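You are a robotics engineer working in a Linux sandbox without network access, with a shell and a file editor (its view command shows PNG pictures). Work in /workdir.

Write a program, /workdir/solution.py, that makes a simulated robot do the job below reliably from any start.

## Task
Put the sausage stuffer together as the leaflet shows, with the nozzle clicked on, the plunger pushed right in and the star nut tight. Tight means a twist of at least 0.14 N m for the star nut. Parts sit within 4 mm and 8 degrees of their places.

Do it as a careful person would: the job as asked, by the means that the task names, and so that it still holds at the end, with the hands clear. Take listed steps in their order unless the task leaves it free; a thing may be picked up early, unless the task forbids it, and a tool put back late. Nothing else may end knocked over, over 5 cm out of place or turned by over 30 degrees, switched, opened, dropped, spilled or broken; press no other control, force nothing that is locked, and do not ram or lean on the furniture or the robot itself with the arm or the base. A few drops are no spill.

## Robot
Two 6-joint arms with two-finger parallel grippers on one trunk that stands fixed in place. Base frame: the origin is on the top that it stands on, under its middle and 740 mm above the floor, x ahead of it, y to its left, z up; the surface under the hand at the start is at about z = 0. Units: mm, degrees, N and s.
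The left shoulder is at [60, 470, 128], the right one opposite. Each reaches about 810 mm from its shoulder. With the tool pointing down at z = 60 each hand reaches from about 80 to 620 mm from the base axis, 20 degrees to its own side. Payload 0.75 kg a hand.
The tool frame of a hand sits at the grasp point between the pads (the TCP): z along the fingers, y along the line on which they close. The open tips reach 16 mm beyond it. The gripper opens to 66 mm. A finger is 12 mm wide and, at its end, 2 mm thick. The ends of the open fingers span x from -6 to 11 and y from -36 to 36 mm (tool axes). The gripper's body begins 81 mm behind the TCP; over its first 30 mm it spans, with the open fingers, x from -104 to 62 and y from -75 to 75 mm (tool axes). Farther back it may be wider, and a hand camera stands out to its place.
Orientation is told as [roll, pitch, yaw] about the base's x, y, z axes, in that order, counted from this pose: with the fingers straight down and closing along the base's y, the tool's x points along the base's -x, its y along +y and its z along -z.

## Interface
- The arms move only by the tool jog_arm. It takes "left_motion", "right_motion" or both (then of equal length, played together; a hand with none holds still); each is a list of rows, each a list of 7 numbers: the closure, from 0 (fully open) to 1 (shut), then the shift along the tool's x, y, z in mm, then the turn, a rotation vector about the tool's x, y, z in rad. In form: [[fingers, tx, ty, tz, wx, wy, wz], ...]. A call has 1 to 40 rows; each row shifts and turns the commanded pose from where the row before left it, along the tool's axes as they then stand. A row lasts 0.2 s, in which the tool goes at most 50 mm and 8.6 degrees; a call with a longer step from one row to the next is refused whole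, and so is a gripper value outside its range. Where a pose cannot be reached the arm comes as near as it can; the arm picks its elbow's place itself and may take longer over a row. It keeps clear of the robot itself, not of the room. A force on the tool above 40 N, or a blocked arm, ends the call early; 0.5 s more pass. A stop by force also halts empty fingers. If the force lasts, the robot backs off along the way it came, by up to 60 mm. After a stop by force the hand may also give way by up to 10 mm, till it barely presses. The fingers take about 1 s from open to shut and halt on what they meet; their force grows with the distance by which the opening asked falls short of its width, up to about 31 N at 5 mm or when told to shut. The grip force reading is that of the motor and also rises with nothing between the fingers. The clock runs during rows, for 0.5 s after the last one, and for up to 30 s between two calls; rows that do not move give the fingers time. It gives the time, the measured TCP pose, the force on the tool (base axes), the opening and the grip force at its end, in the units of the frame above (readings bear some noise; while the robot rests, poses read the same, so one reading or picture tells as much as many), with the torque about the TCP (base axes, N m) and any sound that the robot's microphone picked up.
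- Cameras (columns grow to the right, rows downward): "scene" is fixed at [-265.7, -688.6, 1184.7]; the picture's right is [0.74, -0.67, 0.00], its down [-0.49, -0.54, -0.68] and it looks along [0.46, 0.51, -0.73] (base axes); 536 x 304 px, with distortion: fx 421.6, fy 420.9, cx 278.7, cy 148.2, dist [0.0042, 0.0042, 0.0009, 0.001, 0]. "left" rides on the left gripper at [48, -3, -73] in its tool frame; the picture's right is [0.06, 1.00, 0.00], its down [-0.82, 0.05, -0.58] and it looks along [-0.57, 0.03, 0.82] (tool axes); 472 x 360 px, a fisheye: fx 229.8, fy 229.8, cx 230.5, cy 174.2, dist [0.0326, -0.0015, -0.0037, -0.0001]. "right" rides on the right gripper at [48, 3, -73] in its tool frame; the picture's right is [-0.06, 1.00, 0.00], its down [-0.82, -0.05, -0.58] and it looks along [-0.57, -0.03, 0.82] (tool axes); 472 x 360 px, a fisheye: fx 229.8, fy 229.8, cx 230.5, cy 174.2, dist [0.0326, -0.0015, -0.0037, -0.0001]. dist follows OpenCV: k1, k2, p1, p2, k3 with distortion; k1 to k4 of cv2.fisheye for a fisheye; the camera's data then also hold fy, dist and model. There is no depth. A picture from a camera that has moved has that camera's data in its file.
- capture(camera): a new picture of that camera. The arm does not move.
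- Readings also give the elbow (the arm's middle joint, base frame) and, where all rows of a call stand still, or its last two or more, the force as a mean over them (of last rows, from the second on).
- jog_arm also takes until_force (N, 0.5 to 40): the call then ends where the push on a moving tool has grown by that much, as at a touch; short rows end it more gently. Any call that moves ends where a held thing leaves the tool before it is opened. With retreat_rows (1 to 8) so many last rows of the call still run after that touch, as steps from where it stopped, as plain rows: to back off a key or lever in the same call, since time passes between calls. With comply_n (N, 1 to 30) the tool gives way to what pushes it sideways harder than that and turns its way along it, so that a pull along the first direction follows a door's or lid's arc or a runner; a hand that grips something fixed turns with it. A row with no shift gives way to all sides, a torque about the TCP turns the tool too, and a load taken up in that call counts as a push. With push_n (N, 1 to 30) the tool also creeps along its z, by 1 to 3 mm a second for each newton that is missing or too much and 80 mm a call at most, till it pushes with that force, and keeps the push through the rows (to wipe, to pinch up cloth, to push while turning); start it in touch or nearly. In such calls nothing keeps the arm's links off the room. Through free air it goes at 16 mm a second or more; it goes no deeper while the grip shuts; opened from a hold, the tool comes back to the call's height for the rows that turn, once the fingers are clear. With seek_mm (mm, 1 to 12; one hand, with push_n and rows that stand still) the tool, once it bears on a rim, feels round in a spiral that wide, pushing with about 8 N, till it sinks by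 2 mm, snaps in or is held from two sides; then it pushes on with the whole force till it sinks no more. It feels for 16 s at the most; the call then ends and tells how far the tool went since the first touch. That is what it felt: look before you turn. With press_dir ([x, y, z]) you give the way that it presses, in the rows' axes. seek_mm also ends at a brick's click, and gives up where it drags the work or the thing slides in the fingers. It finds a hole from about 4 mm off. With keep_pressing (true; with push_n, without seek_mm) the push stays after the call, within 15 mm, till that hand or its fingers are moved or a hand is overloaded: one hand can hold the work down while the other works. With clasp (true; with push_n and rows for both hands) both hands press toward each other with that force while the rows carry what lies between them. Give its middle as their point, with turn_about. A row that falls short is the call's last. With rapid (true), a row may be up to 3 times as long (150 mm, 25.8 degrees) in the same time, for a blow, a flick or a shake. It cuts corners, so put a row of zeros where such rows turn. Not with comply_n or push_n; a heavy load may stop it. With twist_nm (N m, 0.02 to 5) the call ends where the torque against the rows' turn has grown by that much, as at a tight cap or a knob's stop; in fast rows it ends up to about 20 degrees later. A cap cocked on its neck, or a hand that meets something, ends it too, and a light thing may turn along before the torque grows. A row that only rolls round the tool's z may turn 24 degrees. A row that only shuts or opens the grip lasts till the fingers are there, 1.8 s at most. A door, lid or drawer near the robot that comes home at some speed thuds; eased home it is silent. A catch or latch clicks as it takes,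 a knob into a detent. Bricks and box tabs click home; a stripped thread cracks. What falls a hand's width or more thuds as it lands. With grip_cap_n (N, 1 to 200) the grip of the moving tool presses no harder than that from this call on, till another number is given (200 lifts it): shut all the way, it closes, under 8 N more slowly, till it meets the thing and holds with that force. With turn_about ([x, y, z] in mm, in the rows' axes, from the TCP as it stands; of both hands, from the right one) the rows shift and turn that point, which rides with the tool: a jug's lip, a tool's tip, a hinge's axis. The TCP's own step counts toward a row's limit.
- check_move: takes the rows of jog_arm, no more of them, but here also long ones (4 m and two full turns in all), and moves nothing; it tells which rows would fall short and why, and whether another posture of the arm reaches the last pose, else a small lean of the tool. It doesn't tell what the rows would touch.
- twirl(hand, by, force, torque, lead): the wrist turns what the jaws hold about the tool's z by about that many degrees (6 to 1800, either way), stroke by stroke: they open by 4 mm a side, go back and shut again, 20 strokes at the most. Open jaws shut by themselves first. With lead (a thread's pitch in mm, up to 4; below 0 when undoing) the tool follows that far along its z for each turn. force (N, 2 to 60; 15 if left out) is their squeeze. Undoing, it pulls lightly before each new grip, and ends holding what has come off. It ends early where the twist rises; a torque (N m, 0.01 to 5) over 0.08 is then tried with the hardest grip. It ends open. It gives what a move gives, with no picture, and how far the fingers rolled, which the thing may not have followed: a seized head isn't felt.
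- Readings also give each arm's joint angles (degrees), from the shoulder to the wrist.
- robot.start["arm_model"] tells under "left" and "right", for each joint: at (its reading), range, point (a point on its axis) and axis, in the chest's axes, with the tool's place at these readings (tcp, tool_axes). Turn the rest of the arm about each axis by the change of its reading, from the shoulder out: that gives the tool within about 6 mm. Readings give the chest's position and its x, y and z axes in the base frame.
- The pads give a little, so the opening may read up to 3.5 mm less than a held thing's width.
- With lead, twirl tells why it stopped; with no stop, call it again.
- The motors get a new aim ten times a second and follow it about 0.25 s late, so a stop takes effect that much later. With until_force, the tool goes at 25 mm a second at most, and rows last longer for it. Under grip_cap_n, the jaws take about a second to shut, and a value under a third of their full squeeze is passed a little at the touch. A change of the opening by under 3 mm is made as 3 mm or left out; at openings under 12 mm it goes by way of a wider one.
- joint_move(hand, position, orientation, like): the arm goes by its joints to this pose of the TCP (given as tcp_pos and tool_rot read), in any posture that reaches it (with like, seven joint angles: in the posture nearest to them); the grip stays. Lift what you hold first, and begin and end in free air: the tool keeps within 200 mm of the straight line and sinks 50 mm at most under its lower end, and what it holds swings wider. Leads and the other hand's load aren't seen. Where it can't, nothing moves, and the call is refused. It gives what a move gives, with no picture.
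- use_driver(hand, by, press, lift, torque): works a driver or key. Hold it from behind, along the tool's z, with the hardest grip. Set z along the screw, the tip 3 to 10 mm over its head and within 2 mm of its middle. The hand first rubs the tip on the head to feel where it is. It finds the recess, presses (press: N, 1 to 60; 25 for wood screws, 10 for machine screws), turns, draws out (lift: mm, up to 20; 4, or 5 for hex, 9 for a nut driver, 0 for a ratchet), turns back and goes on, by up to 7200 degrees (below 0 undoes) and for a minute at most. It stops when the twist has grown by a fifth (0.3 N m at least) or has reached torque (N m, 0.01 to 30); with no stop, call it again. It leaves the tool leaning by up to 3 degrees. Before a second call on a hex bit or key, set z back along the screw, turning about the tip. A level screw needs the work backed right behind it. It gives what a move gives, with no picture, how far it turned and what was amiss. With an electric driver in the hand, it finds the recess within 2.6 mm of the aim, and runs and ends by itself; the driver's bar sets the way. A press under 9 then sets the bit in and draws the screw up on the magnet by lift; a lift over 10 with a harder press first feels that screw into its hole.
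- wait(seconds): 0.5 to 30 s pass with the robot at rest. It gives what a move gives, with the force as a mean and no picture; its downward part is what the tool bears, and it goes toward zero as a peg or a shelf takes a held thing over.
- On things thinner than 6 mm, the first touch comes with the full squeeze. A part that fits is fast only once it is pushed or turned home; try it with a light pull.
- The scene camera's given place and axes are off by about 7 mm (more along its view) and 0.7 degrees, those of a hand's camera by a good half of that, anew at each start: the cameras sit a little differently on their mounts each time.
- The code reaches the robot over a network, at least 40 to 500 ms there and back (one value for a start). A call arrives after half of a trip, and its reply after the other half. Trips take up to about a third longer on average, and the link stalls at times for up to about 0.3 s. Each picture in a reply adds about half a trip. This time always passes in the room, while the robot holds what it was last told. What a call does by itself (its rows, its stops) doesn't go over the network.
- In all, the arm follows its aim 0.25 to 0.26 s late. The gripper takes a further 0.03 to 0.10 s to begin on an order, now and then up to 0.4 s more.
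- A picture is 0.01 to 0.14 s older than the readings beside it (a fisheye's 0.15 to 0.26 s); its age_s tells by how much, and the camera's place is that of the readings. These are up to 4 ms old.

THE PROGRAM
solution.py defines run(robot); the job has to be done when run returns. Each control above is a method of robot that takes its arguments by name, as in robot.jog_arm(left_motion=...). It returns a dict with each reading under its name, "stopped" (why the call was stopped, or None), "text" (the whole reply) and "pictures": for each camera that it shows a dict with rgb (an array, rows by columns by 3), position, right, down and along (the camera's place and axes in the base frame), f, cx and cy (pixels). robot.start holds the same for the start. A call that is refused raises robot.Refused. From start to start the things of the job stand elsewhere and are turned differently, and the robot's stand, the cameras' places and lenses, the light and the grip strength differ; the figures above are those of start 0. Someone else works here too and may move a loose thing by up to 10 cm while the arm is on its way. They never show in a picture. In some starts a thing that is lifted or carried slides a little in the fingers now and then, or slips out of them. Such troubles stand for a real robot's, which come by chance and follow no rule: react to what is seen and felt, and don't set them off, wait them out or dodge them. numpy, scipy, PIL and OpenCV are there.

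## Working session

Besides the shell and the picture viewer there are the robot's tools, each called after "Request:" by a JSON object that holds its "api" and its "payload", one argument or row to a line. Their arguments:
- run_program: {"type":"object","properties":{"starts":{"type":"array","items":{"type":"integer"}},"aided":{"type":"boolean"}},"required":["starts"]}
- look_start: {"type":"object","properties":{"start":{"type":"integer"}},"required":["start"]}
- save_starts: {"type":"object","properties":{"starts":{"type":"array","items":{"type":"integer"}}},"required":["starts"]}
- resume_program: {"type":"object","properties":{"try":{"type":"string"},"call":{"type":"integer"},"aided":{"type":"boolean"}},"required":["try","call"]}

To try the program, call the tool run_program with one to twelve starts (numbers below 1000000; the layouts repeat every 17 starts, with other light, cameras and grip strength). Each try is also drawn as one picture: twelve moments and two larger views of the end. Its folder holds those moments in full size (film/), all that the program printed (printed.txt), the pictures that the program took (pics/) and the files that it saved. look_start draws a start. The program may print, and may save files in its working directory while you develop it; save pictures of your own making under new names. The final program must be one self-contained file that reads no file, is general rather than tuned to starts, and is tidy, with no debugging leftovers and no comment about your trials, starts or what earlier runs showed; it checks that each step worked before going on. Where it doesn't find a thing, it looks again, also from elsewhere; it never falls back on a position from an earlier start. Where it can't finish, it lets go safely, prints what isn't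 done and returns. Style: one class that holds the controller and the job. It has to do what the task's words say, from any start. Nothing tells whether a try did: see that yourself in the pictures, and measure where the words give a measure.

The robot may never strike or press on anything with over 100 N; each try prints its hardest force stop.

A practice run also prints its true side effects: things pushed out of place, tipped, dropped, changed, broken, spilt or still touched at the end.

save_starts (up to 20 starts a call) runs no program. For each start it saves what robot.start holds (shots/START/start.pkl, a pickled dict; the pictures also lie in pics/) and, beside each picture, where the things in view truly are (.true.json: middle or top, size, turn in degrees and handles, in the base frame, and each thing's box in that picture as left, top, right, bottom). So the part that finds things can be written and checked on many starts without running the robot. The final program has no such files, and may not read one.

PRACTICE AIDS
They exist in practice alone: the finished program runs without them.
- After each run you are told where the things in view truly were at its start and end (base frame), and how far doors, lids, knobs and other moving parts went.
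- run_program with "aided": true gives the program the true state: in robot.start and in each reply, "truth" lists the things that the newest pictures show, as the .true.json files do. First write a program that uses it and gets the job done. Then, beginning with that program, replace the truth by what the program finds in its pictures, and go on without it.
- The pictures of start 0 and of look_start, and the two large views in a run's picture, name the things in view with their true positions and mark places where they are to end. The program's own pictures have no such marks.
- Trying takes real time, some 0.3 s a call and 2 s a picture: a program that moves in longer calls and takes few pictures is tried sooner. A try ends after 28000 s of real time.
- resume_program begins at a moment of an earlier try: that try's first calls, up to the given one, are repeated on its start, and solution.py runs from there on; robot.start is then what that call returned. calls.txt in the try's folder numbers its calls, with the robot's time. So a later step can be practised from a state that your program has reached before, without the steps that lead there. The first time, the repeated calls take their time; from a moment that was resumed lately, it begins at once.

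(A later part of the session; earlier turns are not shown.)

View /workdir/tmp/a.png

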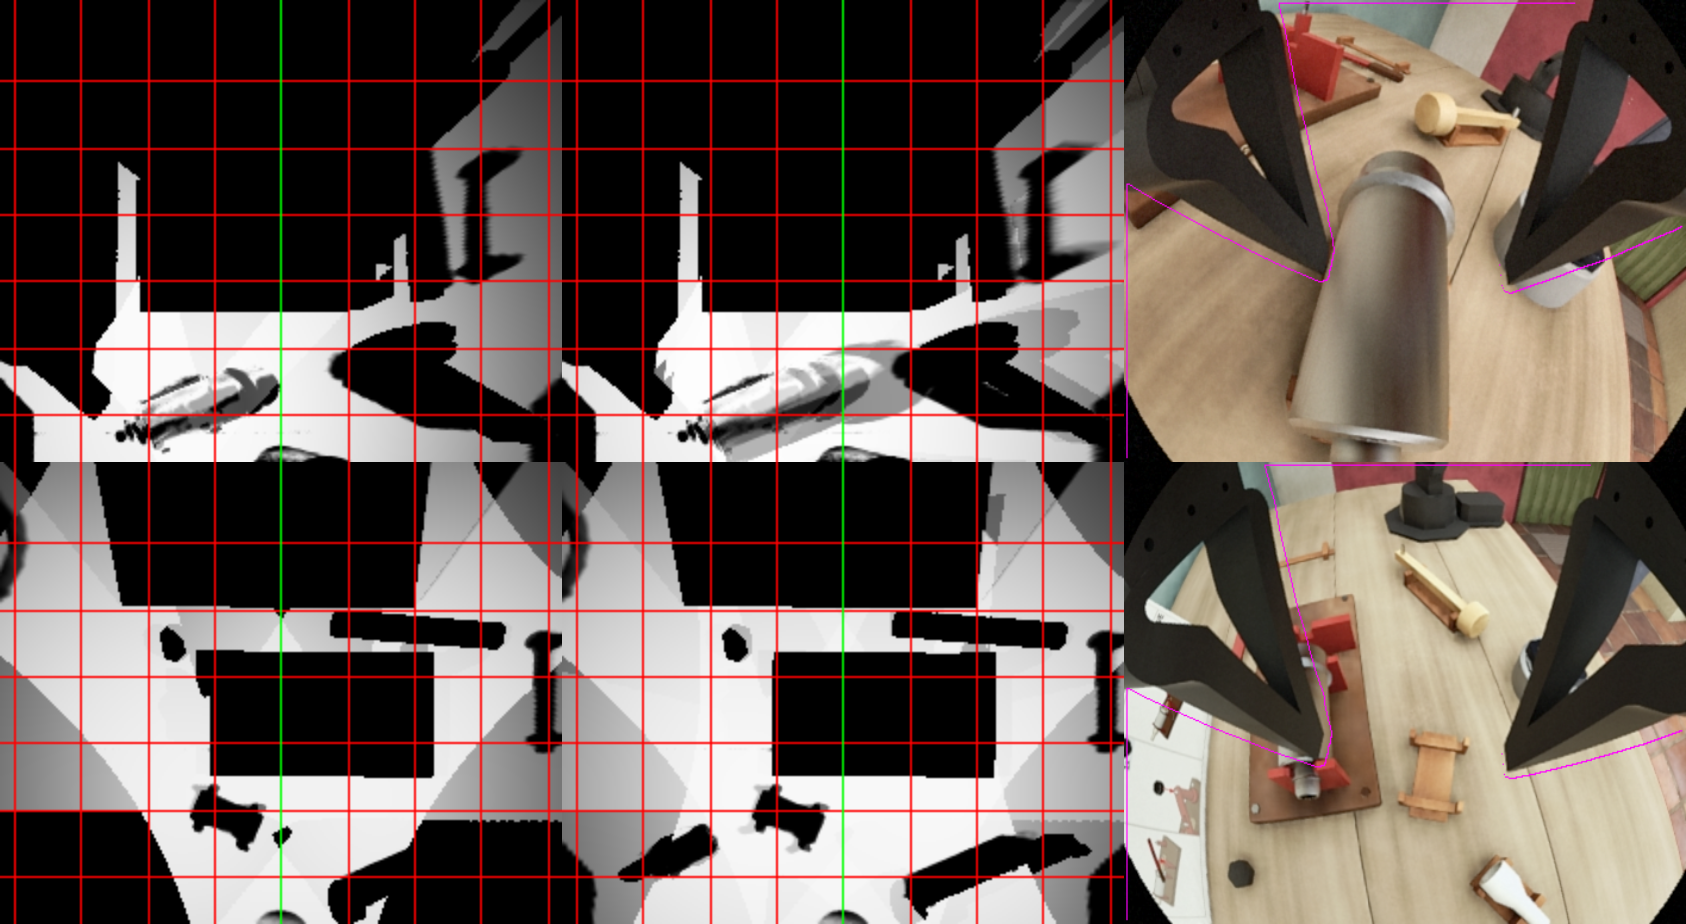

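```bash
cd /workdir; ls; wc -l src/*; cat mk.sh st.sh lg.sh; ls runs | tail -20; ls tmp
```

```text
__pycache__
lg.sh
mk.sh
pics
runs
shots
solution.py
src
st.sh
start0
tmp
   75 src/a_geo.py
  124 src/b_shape.py
  127 src/c_find.py
   94 src/c_things.py
  160 src/c_vision.py
   82 src/d_arm.py
  154 src/e_motion.py
  133 src/f_look.py
  242 src/g_hand.py
  315 src/h_job.py
 1506 total
cd /workdir; cat src/a_geo.py src/b_shape.py src/c_things.py src/c_vision.py src/c_find.py src/[d-h]_*.py "$@" > solution.py; python3 -m py_compile solution.py
# summary of the runs with this number
for r in /workdir/runs/$1_start*; do echo "== $(basename $r) $(grep -a MARK $r/dbg.txt | tail -1)"; grep -a "Setback\|Not done\|put together\|TEXT\|Error" $r/dbg.txt | grep -av "heard: snap" | sed 's/  */ /g' | cut -c1-${2:-130}; done
grep -v "base#\|bias\|fingers\|\] aim\|   sink" /workdir/runs/$1/dbg.txt | sed -n "/${2:-.}/,/${3:-NEVER}/p" | sed 's/  */ /g' | cut -c1-190
015_start0
015_start2
016_start0
016_start2
016_start4
017_start0
017_start2
018_start0
019_start0
020_start0
020_start2
021_start2
022_start2
023_start2
024_start0
024_start15
024_start4
024_start5
025_start15
025_start4
T5.pkl
T5b.pkl
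a.png
b.png
basem.py
bases.pkl
c.png
cal.pkl
crop.py
dbg.py
dev.py
emb.py
fit0.py
geo.py
kin.py
lib0.py
lib1.py
mont.py
p_barrel.png
p_lever.png
p_nozzle.png
p_nut.png
p_plunger.png
partm.py
parts.pkl
plot.py
refit.py
src_old
src_old2
state.py
sv.py
t1.py
t2.py
t3.py
t4.py
t5.py
t6.py
t7.py
tri.py
v.py
x1.py
x2.py
x3.py
x4.py
x5.py
x6.py
x7.py
x8.py
x9.py
y1.py
y2.py
z1.py
z10.py
z11.py
z12.py
z13.py
z14.py
z15.py
z16.py
z2.py
z3.py
z4.py
z5.py
z6.py
z7.py
z8.py
z9.py
```

```bash
cd /workdir; cat src/a_geo.py src/b_shape.py src/c_things.py
```

```text
"""Puts the sausage stuffer together: barrel, nozzle, plunger, lever and star nut.

The parts are found by fitting outline models to the hand cameras' pictures. The stuffer's base
serves as the calibration target for both arms. Units are mm, degrees, N and s; poses are 4 x 4
matrices in the robot's base frame unless told otherwise.
"""
import itertools
from types import SimpleNamespace as Record

import cv2
import numpy as np
from scipy.spatial import ConvexHull
from scipy.spatial.transform import Rotation

X, Y, Z = np.eye(3)


# ---------------------------------------------------------------- poses

def frame(rotation=np.eye(3), origin=(0, 0, 0)):
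    pose = np.eye(4)
    pose[:3, :3], pose[:3, 3] = rotation, origin
    return pose


def shift(x=0.0, y=0.0, z=0.0):
    return frame(origin=(x, y, z))


def twist(step):
    """The pose given by a shift and a rotation vector (rad)."""
    return frame(cv2.Rodrigues(np.array(step[3:], float))[0], step[:3])


def untwist(pose):
    return np.r_[pose[:3, 3], Rotation.from_matrix(pose[:3, :3]).as_rotvec()]


def turn(axis, degrees):
    return twist(np.r_[0, 0, 0, axis * np.radians(degrees)])


def inv(pose):
    return frame(pose[:3, :3].T, -pose[:3, :3].T @ pose[:3, 3])


def apply(pose, points):
    return np.asarray(points, float) @ pose[:3, :3].T + pose[:3, 3]


def adjoint(pose):
    """Carries a small twist from the pose's own axes into those of its parent."""
    rotation = pose[:3, :3]
    return np.block([[rotation, np.cross(pose[:3, 3], rotation.T).T], [0 * rotation, rotation]])


def unit(vectors):
    return vectors / (np.linalg.norm(vectors, axis=-1, keepdims=True) + 1e-12)


def angle(first, second):
    return np.degrees(np.arccos(np.clip(unit(first) @ unit(second), -1, 1)))


def heading(vector):
    return np.degrees(np.arctan2(vector[1], vector[0]))


def spread(mm, degrees):
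    """The covariance of a twist with these deviations (one number, or one for each axis)."""
    return np.diag(np.r_[np.ones(3) * mm, np.ones(3) * np.radians(degrees)] ** 2)


def between(first, second, share):
    return first @ twist(untwist(inv(first) @ second) * share)


# ---------------------------------------------------------------- shapes
# A shape has `edges` (samples: point, tangent and the normals of the two faces that meet there),
# `rings` (slices of round surfaces: centre, axis, radius, and the normal's axial and radial part),
# `skin` (points on both), `hulls` (the planes of its convex pieces) and `corners` (their points).

SAMPLE_STEP = 2.5


def shape(edges=(), rings=(), corners=()):
    edges, rings = np.array(edges, float).reshape(-1, 4, 3), np.array(rings, float).reshape(-1, 9)
    centre, axis, radius = rings[::2, :3], rings[::2, 3:6], rings[::2, 6:7]
    across = unit(np.cross(axis, (1, 2, 3)))
    skin = [edges[::2, 0]] + [centre + radius * (x * across + y * np.cross(axis, across)) for x, y, _ in circle(1)]
    return Record(edges=edges, rings=rings, skin=np.concatenate(skin), corners=list(corners),
                  hulls=[np.unique(ConvexHull(c).equations.round(6), axis=0) for c in corners])


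def edge(start, end, first, second):
    count = max(1, round(np.linalg.norm(end - start) / SAMPLE_STEP))
    return [(start + (end - start) * (k + 0.5) / count, unit(end - start), first, second) for k in range(count)]


def block(corners):
    """A convex solid with flat faces."""
    hull, edges = ConvexHull(corners), []
    for k, (face, neighbours) in enumerate(zip(hull.simplices, hull.neighbors)):
        for other in neighbours[neighbours > k]:
            normals = hull.equations[[k, other], :3]
            if angle(*normals) > 12:
                edges += edge(*hull.points[np.intersect1d(face, hull.simplices[other])], *normals)
    return shape(edges, corners=[hull.points])


def box(xs, ys, zs):
    return block(list(itertools.product(xs, ys, zs)))


def circle(radius, count=16):
    around = (np.arange(count) + 0.5) * 2 * np.pi / count
    return radius * np.c_[np.cos(around), np.sin(around), 0 * around]


def rim(outline, normal):
    """The mouth of a hole in a face with this normal."""
    outline = np.array(outline, float)
    return shape([e for start, end in zip(outline, np.roll(outline, -1, 0)) for e in edge(start, end, normal, normal)])


def lathe(*profile):
    """A round solid about z, from its (height, radius) pairs in rising order."""
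    profile = np.array(profile, float)
    runs = np.diff(profile, axis=0)
    normals = unit(np.c_[-runs[:, 1], runs[:, 0]])
    edges, rings, corners = [], [], []
    for (height, radius), first, second in zip(profile[1:], normals, normals[1:]):
        if angle(first, second) > 30:
            edges += [(radius * out + height * Z, np.cross(Z, out), first[0] * Z + first[1] * out, second[0] * Z + second[1] * out)
                      for out in circle(1, max(12, int(2 * np.pi * radius / SAMPLE_STEP)))]
    for start, run, normal in zip(profile, runs, normals):
        if normal[1] > 0.3:
            count = max(1, round(run[0] / SAMPLE_STEP))
            rings += [(0, 0, height, *Z, radius, *normal) for height, radius in start + np.outer(np.arange(count) + 0.5, run / count)]
            corners.append(np.concatenate([circle(radius) + height * Z for height, radius in (start, start + run)]))
    return shape(edges, rings, corners)


def moved(body, pose):
    edges, rings = body.edges @ pose[:3, :3].T, body.rings.copy()
    edges[:, 0] += pose[:3, 3]
    rings[:, :3], rings[:, 3:6] = apply(pose, rings[:, :3]), rings[:, 3:6] @ pose[:3, :3].T
    return shape(edges, rings, [apply(pose, c) for c in body.corners])


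def gap(body, points):
    """About how far each point lies outside the shape; below zero inside."""
    return np.min([(points @ h[:, :3].T + h[:, 3]).max(1) for h in body.hulls], axis=0)


def apart(first, second):
    """About how far apart two shapes are, each given with its pose; below zero where they overlap."""
    least = 100.0
    for (body, pose), (other, place) in ((first, second), (second, first)):
        points, corners = apply(inv(pose) @ place, other.skin), np.concatenate(body.corners)
        near = ((points > corners.min(0) - 40) & (points < corners.max(0) + 40)).all(1)
        least = min(least, gap(body, points[near]).min(initial=least))
    return least


def joined(*bodies, fused=False):
    """Several shapes as one. Fused ones show no edge where they touch."""
    edges = [b.edges[np.all([gap(o, b.edges[:, 0]) > 0.05 for o in bodies if o is not b], axis=0)] if fused else b.edges
             for b in bodies]
    return shape(np.concatenate(edges), np.concatenate([b.rings for b in bodies]), [c for b in bodies for c in b.corners])


def outline(body, eye):
    """The samples of a shape that show as edges from this point: points and tangents."""
    points, tangents, first, second = body.edges.transpose(1, 0, 2)
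    sight = unit(eye - points)
    facing = np.maximum((first * sight).sum(1), (second * sight).sum(1)) > 0.02
    found = [(points[facing], tangents[facing])]
    centre, axis, (radius, axial, radial) = body.rings[:, :3], body.rings[:, 3:6], body.rings[:, 6:].T[..., None]
    height = ((eye - centre) * axis).sum(1, keepdims=True)
    across = eye - centre - height * axis
    cosine = (radius - height * axial / radial) / np.linalg.norm(across, axis=1, keepdims=True)
    grazed = abs(cosine[:, 0]) < 0.98
    for side in (1, -1):
        out = cosine * unit(across) + side * np.sqrt(np.maximum(1 - cosine ** 2, 0)) * np.cross(axis, unit(across))
        found.append(((centre + radius * out)[grazed], (radial * axis - axial * out)[grazed]))
    return [np.concatenate(column) for column in zip(*found)]


def hidden(body, eye, points, margin):
    """Which of the points the shape, grown by the margin, hides from the eye."""
    result = np.zeros(len(points), bool)
    for hull in body.hulls:
        slope = (points - eye) @ hull[:, :3].T
        crossing = -(hull[:, :3] @ eye + hull[:, 3] - margin) / np.where(slope == 0, 1e-9, slope)
        enters = np.where(slope < 0, crossing, 0).max(1)
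        leaves = np.where(slope >= 0, crossing, np.inf).min(1)
        result |= (enters < leaves) & (enters < 1)
    return result


# ---------------------------------------------------------------- the things
# The base's x runs along the barrel toward the lever's post. Each long part has its x the same way
# as it lies on the base, but the lever, whose x runs from its hole to its handle.

ALONG_X = turn(Y, 90)
BASE_HEIGHT = 2.5    # of the board's lower edge over the table
BOARD_TOP, POST_TOP = 17.2, 72.4
BORE_Y, BORE_Z = -16.85, 65.2
STUD = np.array([128.0, 53.1, 91.7])    # its tip
PIN = np.array([92.6, 0.0, 0.0])    # on the plunger
HOLE = np.array([-110.5, 0.0, -3.0])    # in the lever, at its lower face
HUB = np.array([0.0, 0.0, -11.0])    # the nut's lower end
TIGHT, FIRM = 0.14, 0.3    # N m: the least twist for the nut, and the one aimed at


def cradle(xs, ys, slot, floor, top, bevel):
    """A plate that stands on the board, with a slot about the barrel's axis."""
    ears = [block([(x, y, z) for x in xs for y, z in ((end, floor), (end, top), (BORE_Y + side * slot, floor),
                                                      (BORE_Y + side * slot, top - bevel), (BORE_Y + side * (slot + bevel), top))])
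            for side, end in zip((-1, 1), ys)]
    return joined(box(xs, ys, (BOARD_TOP, floor)), *ears, fused=True)


def finger(side):
    """A finger's hull in tool axes when the grip is shut."""
    corners = [(-1.3, 0, 16), (9.1, 0, 16), (-1.3, 1.5, 16), (9.1, 1.5, 16), (-6.5, 0, 0), (12, 0, 0),
               (-25, 7, -53), (19.5, 5.8, -38), (17, 21.7, -25), (27, 6.6, -56), (27, 28, -56), (-25, 24, -56),
               (-25, 8, -81), (-25, 30, -81), (27, 8, -81), (27, 30, -81)]
    return block(np.array(corners) * (1, side, 1))


def fingertips(width):
    """The ends of both fingers, as they show in the hand's own camera."""
    corners = [(x, y, 16) for x in (-1.3, 9.1) for y in (0, 0.2)]
    corners += [(-14.8, 3.4, -25), (-14.8, 8.4, -25), (16.3, 4.6, -25), (16.3, 21.7, -25)]
    tips = joined(*[block((corners + Y * width / 2) * (1, side, 1)) for side in (1, -1)])
    tips.edges = tips.edges[tips.edges[:, 0, 2] > -23]
    return tips


FINGERS = {side: finger(side) for side in (1, -1)}
GRIPPER_BODY = box((-40, 62), (-75, 75), (-200, -81))
WRIST = joined(box((-104, 62), (-75, 75), (-111, -81)), box((-50, 50), (-50, 50), (-230, -111)), box((35, 62), (-17, 17), (-81, -60)))
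SLOT = [(x, side * y, 0) for side in (1, -1) for x, y in ((-48.1, 4.9), (-17.2, 4.9), (-14.2, 1.8))[::side]]
SHAPES = {
    "base": joined(
        box((-161, 161), (-81.5, 81.4), (0, BOARD_TOP)),
        cradle((-135.75, -128.05), (-50.7, 17), 12.7, 53.5, 85.4, 3.9),
        cradle((-18.8, -11), (-60.65, 26.95), 28.8, 37.2, 77, 3.8),
        cradle((43.2, 55), (-78.8, 11), 8.9, 56.1, POST_TOP, 2.9),
        moved(lathe((BOARD_TOP, 0), (BOARD_TOP, 17.3), (22.7, 17.3), (22.7, 11.7), (POST_TOP, 11.7), (POST_TOP, 3.7),
                    (STUD[2] - 0.5, 3.7), (STUD[2] - 0.5, 0)), shift(*STUD[:2]))),
    "leaflet": block([(x, y, z) for x in (-215, 215) for y, z in ((0, 0), (40, 0), (165, 268), (193, 250))]),
    "barrel": moved(joined(
        lathe((-78, 0), (-78, 10), (-76.3, 11.65), (-63.5, 11.65), (-63.5, 15), (-61.3, 15), (-61.3, 12), (-51.4, 12), (-51.4, 25.9),
              (-49.4, 27.9), (47.3, 27.9), (50.2, 33), (53.4, 33), (53.4, 27.9), (78, 27.9), (78, 0)),
        rim(circle(8.8, 20) - 78 * Z, -Z), rim(circle(25, 60) + 78 * Z, Z)), ALONG_X),
    "nozzle": moved(lathe((-42.5, 0), (-42.5, 7.9), (-1.8, 9.4), (18.3, 16.95), (42.5, 16.95), (42.5, 0)), ALONG_X),
    "plunger": joined(
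        moved(lathe((-108, 0), (-108, 19.4), (-104.3, 23.5), (-82, 23.5), (-82, 0)), ALONG_X),
        box((-82, 108), (-7.75, 7.75), (-7.5, 7.5)),
        moved(lathe((7.5, 3.85), (22.6, 3.85), (25.8, 2), (25.8, 0)), shift(*PIN))),
    "lever": joined(
        block([(x, side * y, z) for x, y in ((-124.5, 8.2), (-120.7, 12), (60, 12)) for side in (1, -1) for z in (-3, 3)]),
        box((60, 124.4), (-10.9, 10.9), (-5, 4.1)),
        *[rim(np.array(points) + side * 3 * Z, side * Z) for side in (1, -1) for points in (circle(4.7, 12) + HOLE * X, SLOT)]),
    "nut": joined(
        block([apply(turn(Z, 60 * k + side * 3.2), (17.05, 0, z)) for k in range(6) for side in (1, -1) for z in (-2.2, 10.1)]),
        lathe((HUB[2], 0), (HUB[2], 8.5), (-2.2, 8.5))),
}
# For each part: the heights at which it is looked for (lying on the table, on its rest), its width in
# the grip, how far the fingers open for it, where along it and facing which way it is taken, how far
# the fingertips reach below its middle, the lean that suits the hand, and its symmetry.
PARTS = {
    "barrel": Record(heights=(30, 41), width=55, gape=66, spots=(0,), facing=0, depth=10, lean=10, round=True, sides=1),
    "nozzle": Record(heights=(16, 30), width=33, gape=56, spots=(23,), facing=0, depth=7, lean=20, round=True, sides=1),
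    "plunger": Record(heights=(18, 30), width=15, gape=40, spots=(15, 0, 28), facing=180, depth=11, lean=20, round=False, sides=1),
    "lever": Record(heights=(6, 18), width=23, gape=40, spots=(5, 15, -5, 25, -15, 35, -25), facing=180, depth=4.3, lean=5,
                    round=False, sides=1),
    "nut": Record(heights=(11,), width=31, gape=50, spots=(0,), facing=0, depth=5, lean=15, round=False, sides=6),
}
REST_HEIGHT = 32.0    # the parts' rests have no model; none is higher than this


def lever_seat(pin):
    """Where the lever lies on the base when the plunger's pin stands at this point."""
    return shift(*STUD[:2], POST_TOP) @ turn(Z, heading(pin - STUD)) @ shift(*-HOLE)


SEATS = {"barrel": shift(-75.9, BORE_Y, BORE_Z), "nozzle": shift(-180.5, BORE_Y, BORE_Z), "plunger": shift(-16, BORE_Y, BORE_Z - 0.7),
         "nut": shift(*STUD[:2], POST_TOP + 6) @ shift(*-HUB)}
SEATS["lever"] = lever_seat(apply(SEATS["plunger"], PIN))
```

```bash
cd /workdir; cat src/c_vision.py src/c_find.py src/d_arm.py
```

```text
# ---------------------------------------------------------------- pictures

CHANNEL_WEIGHTS = np.float32([1, 2, 2])    # of brightness, redness and blueness


def project(view, points):
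    """The pixels of points given in the camera's axes."""
    k = view.lens["dist"]
    radius = np.hypot(points[..., 0], points[..., 1]) + 1e-9
    off_axis = np.arctan2(radius, points[..., 2])
    square = np.minimum(off_axis, 1.45) ** 2
    scale = off_axis * (1 + square * (k[0] + square * (k[1] + square * (k[2] + square * k[3])))) / radius
    return points[..., :2] * scale[..., None] * (view.lens["f"], view.lens["fy"]) + (view.lens["cx"], view.lens["cy"])


def sample(image, pixels, outside=0):
    """Reads an image between its pixels; `pixels` is an array of rows by columns by 2."""
    return cv2.remap(image, pixels.astype(np.float32), None, cv2.INTER_LINEAR, borderValue=(outside,) * 4)


def make_view(picture):
    """A picture with its camera's pose as read. Tones are told by ratios (`colour`), edges by `light`."""
    rgb = cv2.GaussianBlur(picture["rgb"].astype(np.float32), (0, 0), 0.7) + 12
    colour, light = (np.dstack([image.mean(2), image[..., 0] - image[..., 1], image[..., 2] - image[..., 1]])
                     for image in (np.log(rgb), rgb ** 1.5))
    axes = Rotation.from_matrix(np.array([picture["right"], picture["down"], picture["along"]]).T).as_matrix()
    blocked = np.ones(colour.shape[:2], np.uint8)
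    blocked[3:-3, 3:-3] = 0
    return Record(lens=picture, colour=colour, light=light * CHANNEL_WEIGHTS, blocked=blocked,
                  read=frame(axes, picture["position"]), edge_maps=None, tones=None)


def block_out(view, body, pose, pixels):
    """Marks where a shape covers the picture, with a border of so many pixels."""
    cover, into = np.zeros_like(view.blocked), inv(view.pose) @ pose
    for corners in body.corners:
        facets = apply(into, corners[ConvexHull(corners).simplices])
        shares = np.linspace(0, 1, 8, endpoint=False)[:, None]
        borders = facets[:, :, None] + shares * (np.roll(facets, -1, 1) - facets)[:, :, None]
        for border in borders.reshape(len(facets), -1, 3):
            if border[:, 2].max() > 0:
                border[:, 2] = np.maximum(border[:, 2], 0)
                cv2.fillPoly(cover, [np.round(project(view, border)).astype(np.int32)], 1)
    view.blocked |= cv2.dilate(cover, cv2.getStructuringElement(cv2.MORPH_ELLIPSE, (2 * pixels + 1,) * 2))


def seen_edges(view, body, pose, hiders):
    """The edge samples that the view should show: points, pixels, normals and weights."""
    into = inv(view.pose) @ pose
    eye = inv(into)[:3, 3]
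    points, tangents = outline(body, eye)
    pixels = project(view, apply(into, points))
    keep = sample(view.blocked, pixels[None], 1)[0] == 0
    keep[keep] = ~hidden(body, eye, points[keep], -0.35)
    for other, place in hiders:
        relative = inv(place) @ pose
        keep[keep] = ~hidden(other, apply(relative, eye), apply(relative, points[keep]), 0.7)
    points, pixels = points[keep], pixels[keep]
    along = (project(view, apply(into, points + 0.1 * tangents[keep])) - pixels) * 10 * SAMPLE_STEP
    return Record(points=points, pixels=pixels, normals=unit(along[:, ::-1] * (1, -1)), into=into,
                  weights=np.minimum(np.linalg.norm(along, axis=1) / 4, 1.5))


def strength(step):
    """How surely a step of this contrast is an edge, from 0 to 1."""
    return step ** 2 / (step ** 2 + 0.1 ** 2)


def nearest_edges(view, seen, reach):
    """For each expected edge sample, how many pixels to its side the picture has an edge, and how surely."""
    offsets = np.arange(-int(2.5 * reach) - 2, int(2.5 * reach) + 2.1, 0.5)
    lines = seen.pixels[:, None] + offsets[:, None] * seen.normals[:, None]
    aside = seen.normals[:, None, ::-1] * (1, -1)
    profiles = sum(sample(view.light, lines + k * aside) for k in (-1, 0, 1))
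    steps = np.linalg.norm(profiles[:, 4:] - profiles[:, :-4], axis=2)
    before, middle, after = steps[:, :-2], steps[:, 1:-1], steps[:, 2:]
    peaks = (middle >= before) & (middle > after) & (sample(view.blocked, lines, 1)[:, 3:-3] == 0)
    places = offsets[3:-3] + 0.25 * np.clip((before - after) / np.minimum(before + after - 2 * middle, -1e-6), -1, 1)
    scores = peaks * strength(1.3 * middle / (profiles[:, 5:-1, 0] + profiles[:, 1:-5, 0] + 1)) * np.exp(-0.5 * (places / reach) ** 2)
    best = np.arange(len(scores)), scores.argmax(1)
    return places[best], scores[best] * seen.weights


def edge_terms(view, body, pose, hiders, reach):
    """Matches a shape's edges to the picture, looking about `reach` pixels to their sides.

    Gives the normal equations for a twist of the pose, the weight of the edges that were found and
    that of all edges in view.
    """
    seen = seen_edges(view, body, pose, hiders)
    if len(seen.points) < 8:
        return np.zeros((6, 6)), np.zeros(6), 0.0, 0.0
    places, weights = nearest_edges(view, seen, reach)
    slopes = np.stack([((project(view, apply(seen.into, seen.points + 0.05 * axis)) - seen.pixels) * seen.normals).sum(1) / 0.05
                       for axis in (X, Y, Z)], axis=1)
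    slopes = np.c_[slopes, np.cross(seen.points, slopes)]
    weighted = slopes.T * weights / (1.5 * reach) ** 2
    return weighted @ slopes, weighted @ places, weights.sum(), seen.weights.sum()


def fit(body, pose, views, hiders, prior, reaches=(4, 3, 2, 1.5, 1, 1, 1)):
    """Fits a shape's pose to its edges in the views, each of whose cameras may be off by its slack.

    `prior` is the covariance of the given pose in its own axes. The result has the pose, the share
    of the edges that were found (`support`), their `weight` and the pose's `information`.
    """
    start, own = pose, np.zeros((len(views), 6))
    for reach in reaches:
        information, pull, terms, found, total = np.zeros((6, 6)), np.zeros(6), [], 0.0, 1e-9
        for view, offset in zip(views, own):
            matrix, vector, weight, size = edge_terms(view, body, pose @ twist(offset), hiders, reach)
            carry = adjoint(inv(pose) @ view.pose)
            slack = carry @ view.slack @ carry.T
            give = np.linalg.inv(np.eye(6) + matrix @ slack)
            terms.append((slack, give @ matrix, give @ (vector + matrix @ offset)))
            information, pull, found, total = information + terms[-1][1], pull + terms[-1][2], found + weight, total + size
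        stiffness = np.linalg.inv(prior)
        step = np.linalg.solve(information + stiffness, pull - stiffness @ untwist(inv(start) @ pose))
        pose = pose @ twist(step)
        own = [slack @ (vector - matrix @ step) for slack, matrix, vector in terms]
    return Record(pose=pose, support=found / total, weight=found, information=(information + information.T) / 2)


def edge_maps(view):
    """For eight directions, how much of an edge runs across that direction near each pixel."""
    if view.edge_maps is None:
        right, down = (cv2.Sobel(view.colour * CHANNEL_WEIGHTS, -1, *order) / 4 for order in ((1, 0), (0, 1)))
        maps = np.array([strength(np.linalg.norm(right * np.cos(a) + down * np.sin(a), axis=2)) for a in np.arange(8) * np.pi / 8])
        maps = np.array([cv2.GaussianBlur(m, (0, 0), 1.2) for m in maps - 0.7 * np.roll(maps, 4, axis=0)])
        view.edge_maps = np.where(view.blocked, 0.15, maps)
    return view.edge_maps


def best_match(body, pose, views, hiders, doubt):
    """Of many poses scattered about the given one, with the covariance `doubt`, the one that matches best."""
    chance = np.random.default_rng(0)
    for scale in (1.2, 0.4):
        steps = np.r_[np.zeros((1, 6)), chance.multivariate_normal(np.zeros(6), doubt * scale ** 2, 1500, check_valid="ignore")]
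        trials = np.tile(np.eye(4), (len(steps), 1, 1))
        trials[:, :3, :3], trials[:, :3, 3] = Rotation.from_rotvec(steps[:, 3:]).as_matrix(), steps[:, :3]
        trials, scores = pose @ trials, np.zeros(len(steps))
        for view in views:
            seen, maps = seen_edges(view, body, pose, hiders), edge_maps(view)
            pick = slice(None, None, len(seen.points) // 250 + 1)
            into = inv(view.pose) @ trials
            pixels = project(view, seen.points[pick] @ into[:, :3, :3].transpose(0, 2, 1) + into[:, None, :3, 3])
            pixels = np.clip(np.round(pixels).astype(int), 0, np.array(maps.shape[:0:-1]) - 1)
            bins = np.round(np.arctan2(*seen.normals[pick].T[::-1]) * 8 / np.pi).astype(int) % 8
            scores += maps[bins, pixels[..., 1], pixels[..., 0]] @ seen.weights[pick] * pick.step
        pose = trials[np.argmax(scores)]
    return pose


def match(body, pose, views, hiders, doubt):
    """Finds a shape near a pose that is known only roughly."""
    fits = [fit(body, best_match(body, pose, views, hiders, doubt), views, hiders, doubt),
            fit(body, pose, views, hiders, doubt, (9, 7, 5, 4, 3, 2, 1.5, 1, 1, 1))]
    return max(fits, key=lambda result: result.weight * result.support)


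# ---------------------------------------------------------------- searching the table

CELL = 3.0
TABLE = np.stack(np.meshgrid(np.arange(30, 721, CELL), np.arange(-600, 661, CELL)), axis=-1)

# For each thing, slices of its shape: the tone, the slice's height in the shape, and how much the
# same tone just outside the slice speaks against it.
LOOKS = {
    "base": (("board", 15, 1.0), ("red", 45, 0.0)),
    "leaflet": (("white", 3, 1.0), ("white", 60, 0.0)),
    "barrel": (("steel", 0, 1.0),),
    "nozzle": (("white", 0, 1.0),),
    "plunger": (("cream", 0, 1.0),),
    "lever": (("red", 0, 1.0), ("board", 3.5, 0.5)),
    "nut": (("black", 4, 1.5),),
}
# How far off a pose found by tones alone may be.
ROUGH = {
    "base": spread((6, 6, 12), (3, 3, 2)),
    "leaflet": spread((10, 5, 2), (1, 1, 2)),
    "barrel": spread((16, 5, 5), (0.1, 1.5, 4)),
    "nozzle": spread(5, (0.1, 3, 4)),
    "plunger": spread((16, 4, 5), (3, 2, 3)),
    "lever": spread((20, 4, 5), (8, 2, 3)),
    "nut": spread(4, (1, 1, 20)),
}


def ramp(values, low, high):
    return np.clip((values - low) / (high - low), 0, 1)


def tones(view):
    """How well each pixel suits each material, judged against the bare table around it."""
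    if view.tones is None:
        colour = view.colour
        bare = (abs(colour[..., 1:] - (0.14, -0.22)) < 0.11).all(2) & (view.blocked == 0) & (colour[..., 0] > 4.2)
        usual = np.median(colour[bare], axis=0) if bare.sum() > 500 else np.float32([4.95, 0.14, -0.22])
        bare = (bare & (abs(colour - usual) < (0.4, 0.07, 0.07)).all(2)).astype(np.float32)[..., None]
        sums = cv2.GaussianBlur(np.dstack([bare * (colour - usual), bare]), (0, 0), 22)
        light, red, blue = (colour - usual - sums[..., :3] / (sums[..., 3:] + 0.03)).transpose(2, 0, 1)
        view.tones = {
            "red": ramp(red + blue, 0.35, 0.6),
            "board": ramp(red + 0.3 * blue, 0.08, 0.18) * ramp(-light, 0.1, 0.3),
            "white": ramp(light, 0.05, 0.25) * ramp(blue - red, 0.1, 0.22),
            "steel": ramp(blue - red - 0.3 * np.minimum(light, 0), 0.04, 0.14) * ramp(light, -2.2, -1.5) * ramp(-light, -0.4, -0.2),
            "cream": ramp(light - 1.5 * blue - red, 0.08, 0.25) * ramp(-red, -0.09, -0.04) * ramp(-blue, -0.12, -0.06),
            "black": ramp(-light, 0.7, 1.1) * ramp(-red, -0.3, -0.15),
            "wood": ramp(red + 0.3 * blue, 0.12, 0.2) * ramp(-red - blue, -0.45, -0.3),
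            "table": ramp(-abs(red), -0.14, -0.08) * ramp(-abs(blue), -0.14, -0.08) * ramp(light, -0.7, -0.45),
        }
    return view.tones


def top_view(views, tone, height, hiders):
    """A tone as it lies in a level plane over the table; near views count the most."""
    points, total, weights = np.dstack([TABLE, np.full(TABLE.shape[:2], height)]), 0.0, 0.0
    for view in views:
        local = apply(inv(view.pose), points)
        pixels = project(view, local)
        weight = (sample(view.blocked, pixels, 1) == 0) * (300 / np.maximum(np.linalg.norm(local, axis=2), 250)) ** 4
        for body, pose in hiders:
            eye, corners = apply(inv(pose), view.pose[:3, 3]), np.concatenate(body.corners)
            behind = weight > 0.01
            behind[behind] = hidden(box(*zip(corners.min(0), corners.max(0))), eye, apply(inv(pose), points[behind]), 4.0)
            weight[behind] *= ~hidden(body, eye, apply(inv(pose), points[behind]), 4.0)
        total, weights = total + weight * sample(tones(view)[tone].astype(np.float32), pixels), weights + weight
    return np.float32(total / (weights + 0.05))


def section(name, level):
    """A level slice of a thing on a square grid: the grid's points and their distances from the thing."""
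    size = int(np.linalg.norm(np.concatenate(SHAPES[name].corners)[:, :2], axis=1).max() / CELL) + 6
    steps = np.arange(-size, size + 1) * CELL
    points = np.stack(np.meshgrid(steps, steps, level), axis=-1)[:, :, 0]
    return points, gap(SHAPES[name], points.reshape(-1, 3)).reshape(points.shape[:2])


def candidates(views, name, height, hiders, count):
    """The likeliest level poses of a thing at this height, by its tones."""
    yaws = np.array({"nut": (0, 30), "leaflet": range(-108, -71, 3)}.get(name, range(0, 360, 6)))
    scores = 0.0
    for tone, level, against in LOOKS[name]:
        distance, plan = section(name, level)[1], top_view(views, tone, height + level, hiders)
        inside, halo = distance < -0.5, (distance > 5) & (distance < 14) & (cv2.dilate(np.uint8(distance < 0), np.ones((11, 11))) > 0)
        kernel, middle = np.float32(inside / inside.sum() - against * halo / halo.sum()), (len(distance) // 2,) * 2
        scores = scores + np.array([cv2.filter2D(plan, -1, cv2.warpAffine(kernel, cv2.getRotationMatrix2D(middle, -yaw, 1), kernel.shape),
                                                 borderType=cv2.BORDER_CONSTANT) for yaw in yaws.tolist()]) / len(LOOKS[name])
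    found = []
    while len(found) < count and scores.max() > 0.25:
        k, row, column = np.unravel_index(scores.argmax(), scores.shape)
        found.append(shift(*TABLE[row, column], height) @ turn(Z, yaws[k]))
        scores[abs((yaws - yaws[k] + 180) % 360 - 180) < 60, max(row - 12, 0):row + 13, max(column - 12, 0):column + 13] = 0
    return found


def recognise(name, pose, view, hiders, doubt):
    """Matches a thing to one view, whose pose is taken as right; `merit` is zero unless it is there."""
    view = Record(**{**vars(view), "slack": np.zeros((6, 6)), "edge_maps": edge_maps(view), "tones": tones(view)})
    if len(seen_edges(view, SHAPES[name], pose, hiders).points) < 10:
        return Record(pose=pose, merit=0.0, support=0.0, weight=0.0, likeness=0.0)
    found, shares = match(SHAPES[name], pose, [view], hiders, doubt), []
    for tone, level, _ in LOOKS[name]:
        points, distance = section(name, level)
        pixels = project(view, apply(inv(view.pose) @ found.pose, points[distance < -0.5]))[None]
        free = sample(view.blocked, pixels, 1) == 0
        shares += [sample(view.tones[tone].astype(np.float32), pixels)[free].mean()] if free.sum() > 5 else []
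    found.likeness = np.mean(shares) if shares else 0.0
    found.merit = found.weight * found.support * found.likeness * (found.support > 0.5 and found.likeness > 0.3 and found.weight > 12)
    return found


def search(name, heights, views, hiders):
    """The pose in which the views show a thing best, or None."""
    fits = []
    for height in heights:
        for pose in candidates(views, name, height, hiders, 4):
            view = max(views, key=lambda view: seen_edges(view, SHAPES[name], pose, hiders).weights.sum())
            fits.append(recognise(name, pose, view, hiders, ROUGH[name]))
    return max((found for found in fits if found.merit), key=lambda found: found.merit, default=None)


def plan_at(plan, points):
    """Reads a top view at these points of the table."""
    return sample(plan, (np.atleast_2d(points)[None, :, :2] - TABLE[0, 0]) / CELL)[0]


# ---------------------------------------------------------------- the arms

SIDE = {"left": 1, "right": -1}
OTHER = {"left": "right", "right": "left"}
SHOULDER = {"left": np.array([60.0, 470, 128]), "right": np.array([60.0, -470, 128])}
LINKS = (((0, 0, 0), Z), ((0, 0, 0), Y), ((60, 0, 300), Y), ((0, 0, 200), Z), ((0, 0, 100), Y), ((0, 0, 199.7), Z))
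JOINT_RANGE = np.array([[-60, -60, 22, -120, 12, -165], [73, 66, 143, 120, 122, 165]])
JOINT_PLAY = np.array([0.12, 0.55, 0.28, 0.12, 0.12, 0.12])    # how far friction holds a joint behind its aim
STIFFNESS = np.array([1300, 4500, 4500, 1000, 2700, 170])    # N mm for each degree behind the aim
OPENING = 66.0
SWING = 40.0    # how far the hand turns to either side in a stroke on the nut
ATTEMPTS = 6
TIP = np.array([4.0, 0.0, 16.0])    # the middle of the fingers' ends, in tool axes
# The calibration's numbers: each arm's joint offsets and camera mount, then the base's pose.
UNCALIBRATED = np.diag(np.r_[np.tile(np.r_[np.radians([1.5, 0.7, 0.8, 2.5, 2, 2]) ** 2, np.diag(spread(0.7, 0.35))], 2),
                             np.diag(spread((300, 300, 0.5), (0.1, 0.1, 30)))])
WOBBLE = spread(0.7, 0.2)    # what the calibration leaves unexplained in a camera's pose
LOOKOUTS = (("right", (220, -90)), ("right", (460, -270)), ("left", (470, 340)), ("left", (230, 400)), ("left", (200, 190)))
HAND_CAMERA = shift(48, 0, -73) @ turn(Y, -35)


def chain(hand, joints):
    """The tool's pose at these joint angles, and the twist (per rad) of each joint."""
    pose, twists = frame(origin=SHOULDER[hand]), []
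    for (offset, axis), value in zip(LINKS, joints):
        axis = -SIDE[hand] * axis if axis[2] else axis
        pose = pose @ shift(*offset) @ turn(axis, value)
        axis = pose[:3, :3] @ axis
        twists.append(np.r_[np.cross(pose[:3, 3], axis), axis])
    return pose, np.array(twists).T


def joints_for(hand, pose):
    """The joint angles, elbow up, that bring the tool to this pose or as near as they can."""
    upper, fore, crank = np.hypot(60, 300), 300.0, np.arctan2(60, 300)
    wrist = apply(pose, (0, 0, -199.7)) - SHOULDER[hand]
    bend = np.arccos(np.clip((wrist @ wrist - upper ** 2 - fore ** 2) / (2 * upper * fore), -1, 1))
    lean = np.arctan2(np.hypot(*wrist[:2]), wrist[2]) - np.arctan2(fore * np.sin(bend), upper + fore * np.cos(bend))
    waist = np.arctan2(wrist[1], wrist[0])
    rest = (turn(Z, np.degrees(waist)) @ turn(Y, np.degrees(lean + bend)))[:3, :3].T @ pose[:3, :3]
    sign = -SIDE[hand]
    return np.degrees([sign * waist, lean - crank, bend + crank, sign * np.arctan2(rest[1, 2], rest[0, 2]),
                       np.arccos(np.clip(rest[2, 2], -1, 1)), sign * np.arctan2(rest[2, 1], -rest[2, 0])])


def strain(hand, pose):
    """How ill a tool pose suits the arm: near a joint's limit or full stretch it moves less well."""
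    joints = joints_for(hand, pose)
    room = min((joints - JOINT_RANGE[0]).min(), (JOINT_RANGE[1] - joints).min())
    return np.inf if room < 3 else (max(0, 12 - room) / 8) ** 2 + (max(0, 70 - joints[2]) / 22) ** 2


def raised(hand, pose, height):
    """The pose lifted to at least this height, and drawn in as far as the arm's reach asks for."""
    inward, pose = unit((SHOULDER[hand] - pose[:3, 3]) * (1, 1, 0)), shift(z=max(0, height - pose[2, 3])) @ pose
    for _ in range(40):
        if joints_for(hand, pose)[2] > JOINT_RANGE[0, 2] + 2:
            break
        pose = shift(*5 * inward) @ pose
    return pose


def finger_shapes(tool, width):
    return [(FINGERS[side], tool @ shift(y=side * width / 2)) for side in (1, -1)]


def upright(origin, yaw=0.0, lean=0.0):
    """A tool pose with the fingers down, facing `yaw`, and leaning them that way by `lean`."""
    return frame(origin=origin) @ turn(Z, yaw) @ turn(Y, 180 - lean)


def holding(spot, yaw, lean, depth):
    """The tool's pose on a part that it takes at this x, with the fingertips so far below the part's middle."""
    beyond = (depth - 4.5 * abs(np.sin(np.radians(lean)))) / np.cos(np.radians(lean))
    return upright((spot, 0, 0), yaw, lean) @ shift(-TIP[0], 0, beyond - TIP[2])


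def looking_at(target, distance, yaw, slant, roll=0.0):
    """The tool pose whose camera sees the target from that far, `slant` off the vertical."""
    return upright(target, yaw, slant) @ turn(Z, roll) @ shift(z=-distance) @ inv(HAND_CAMERA)
```

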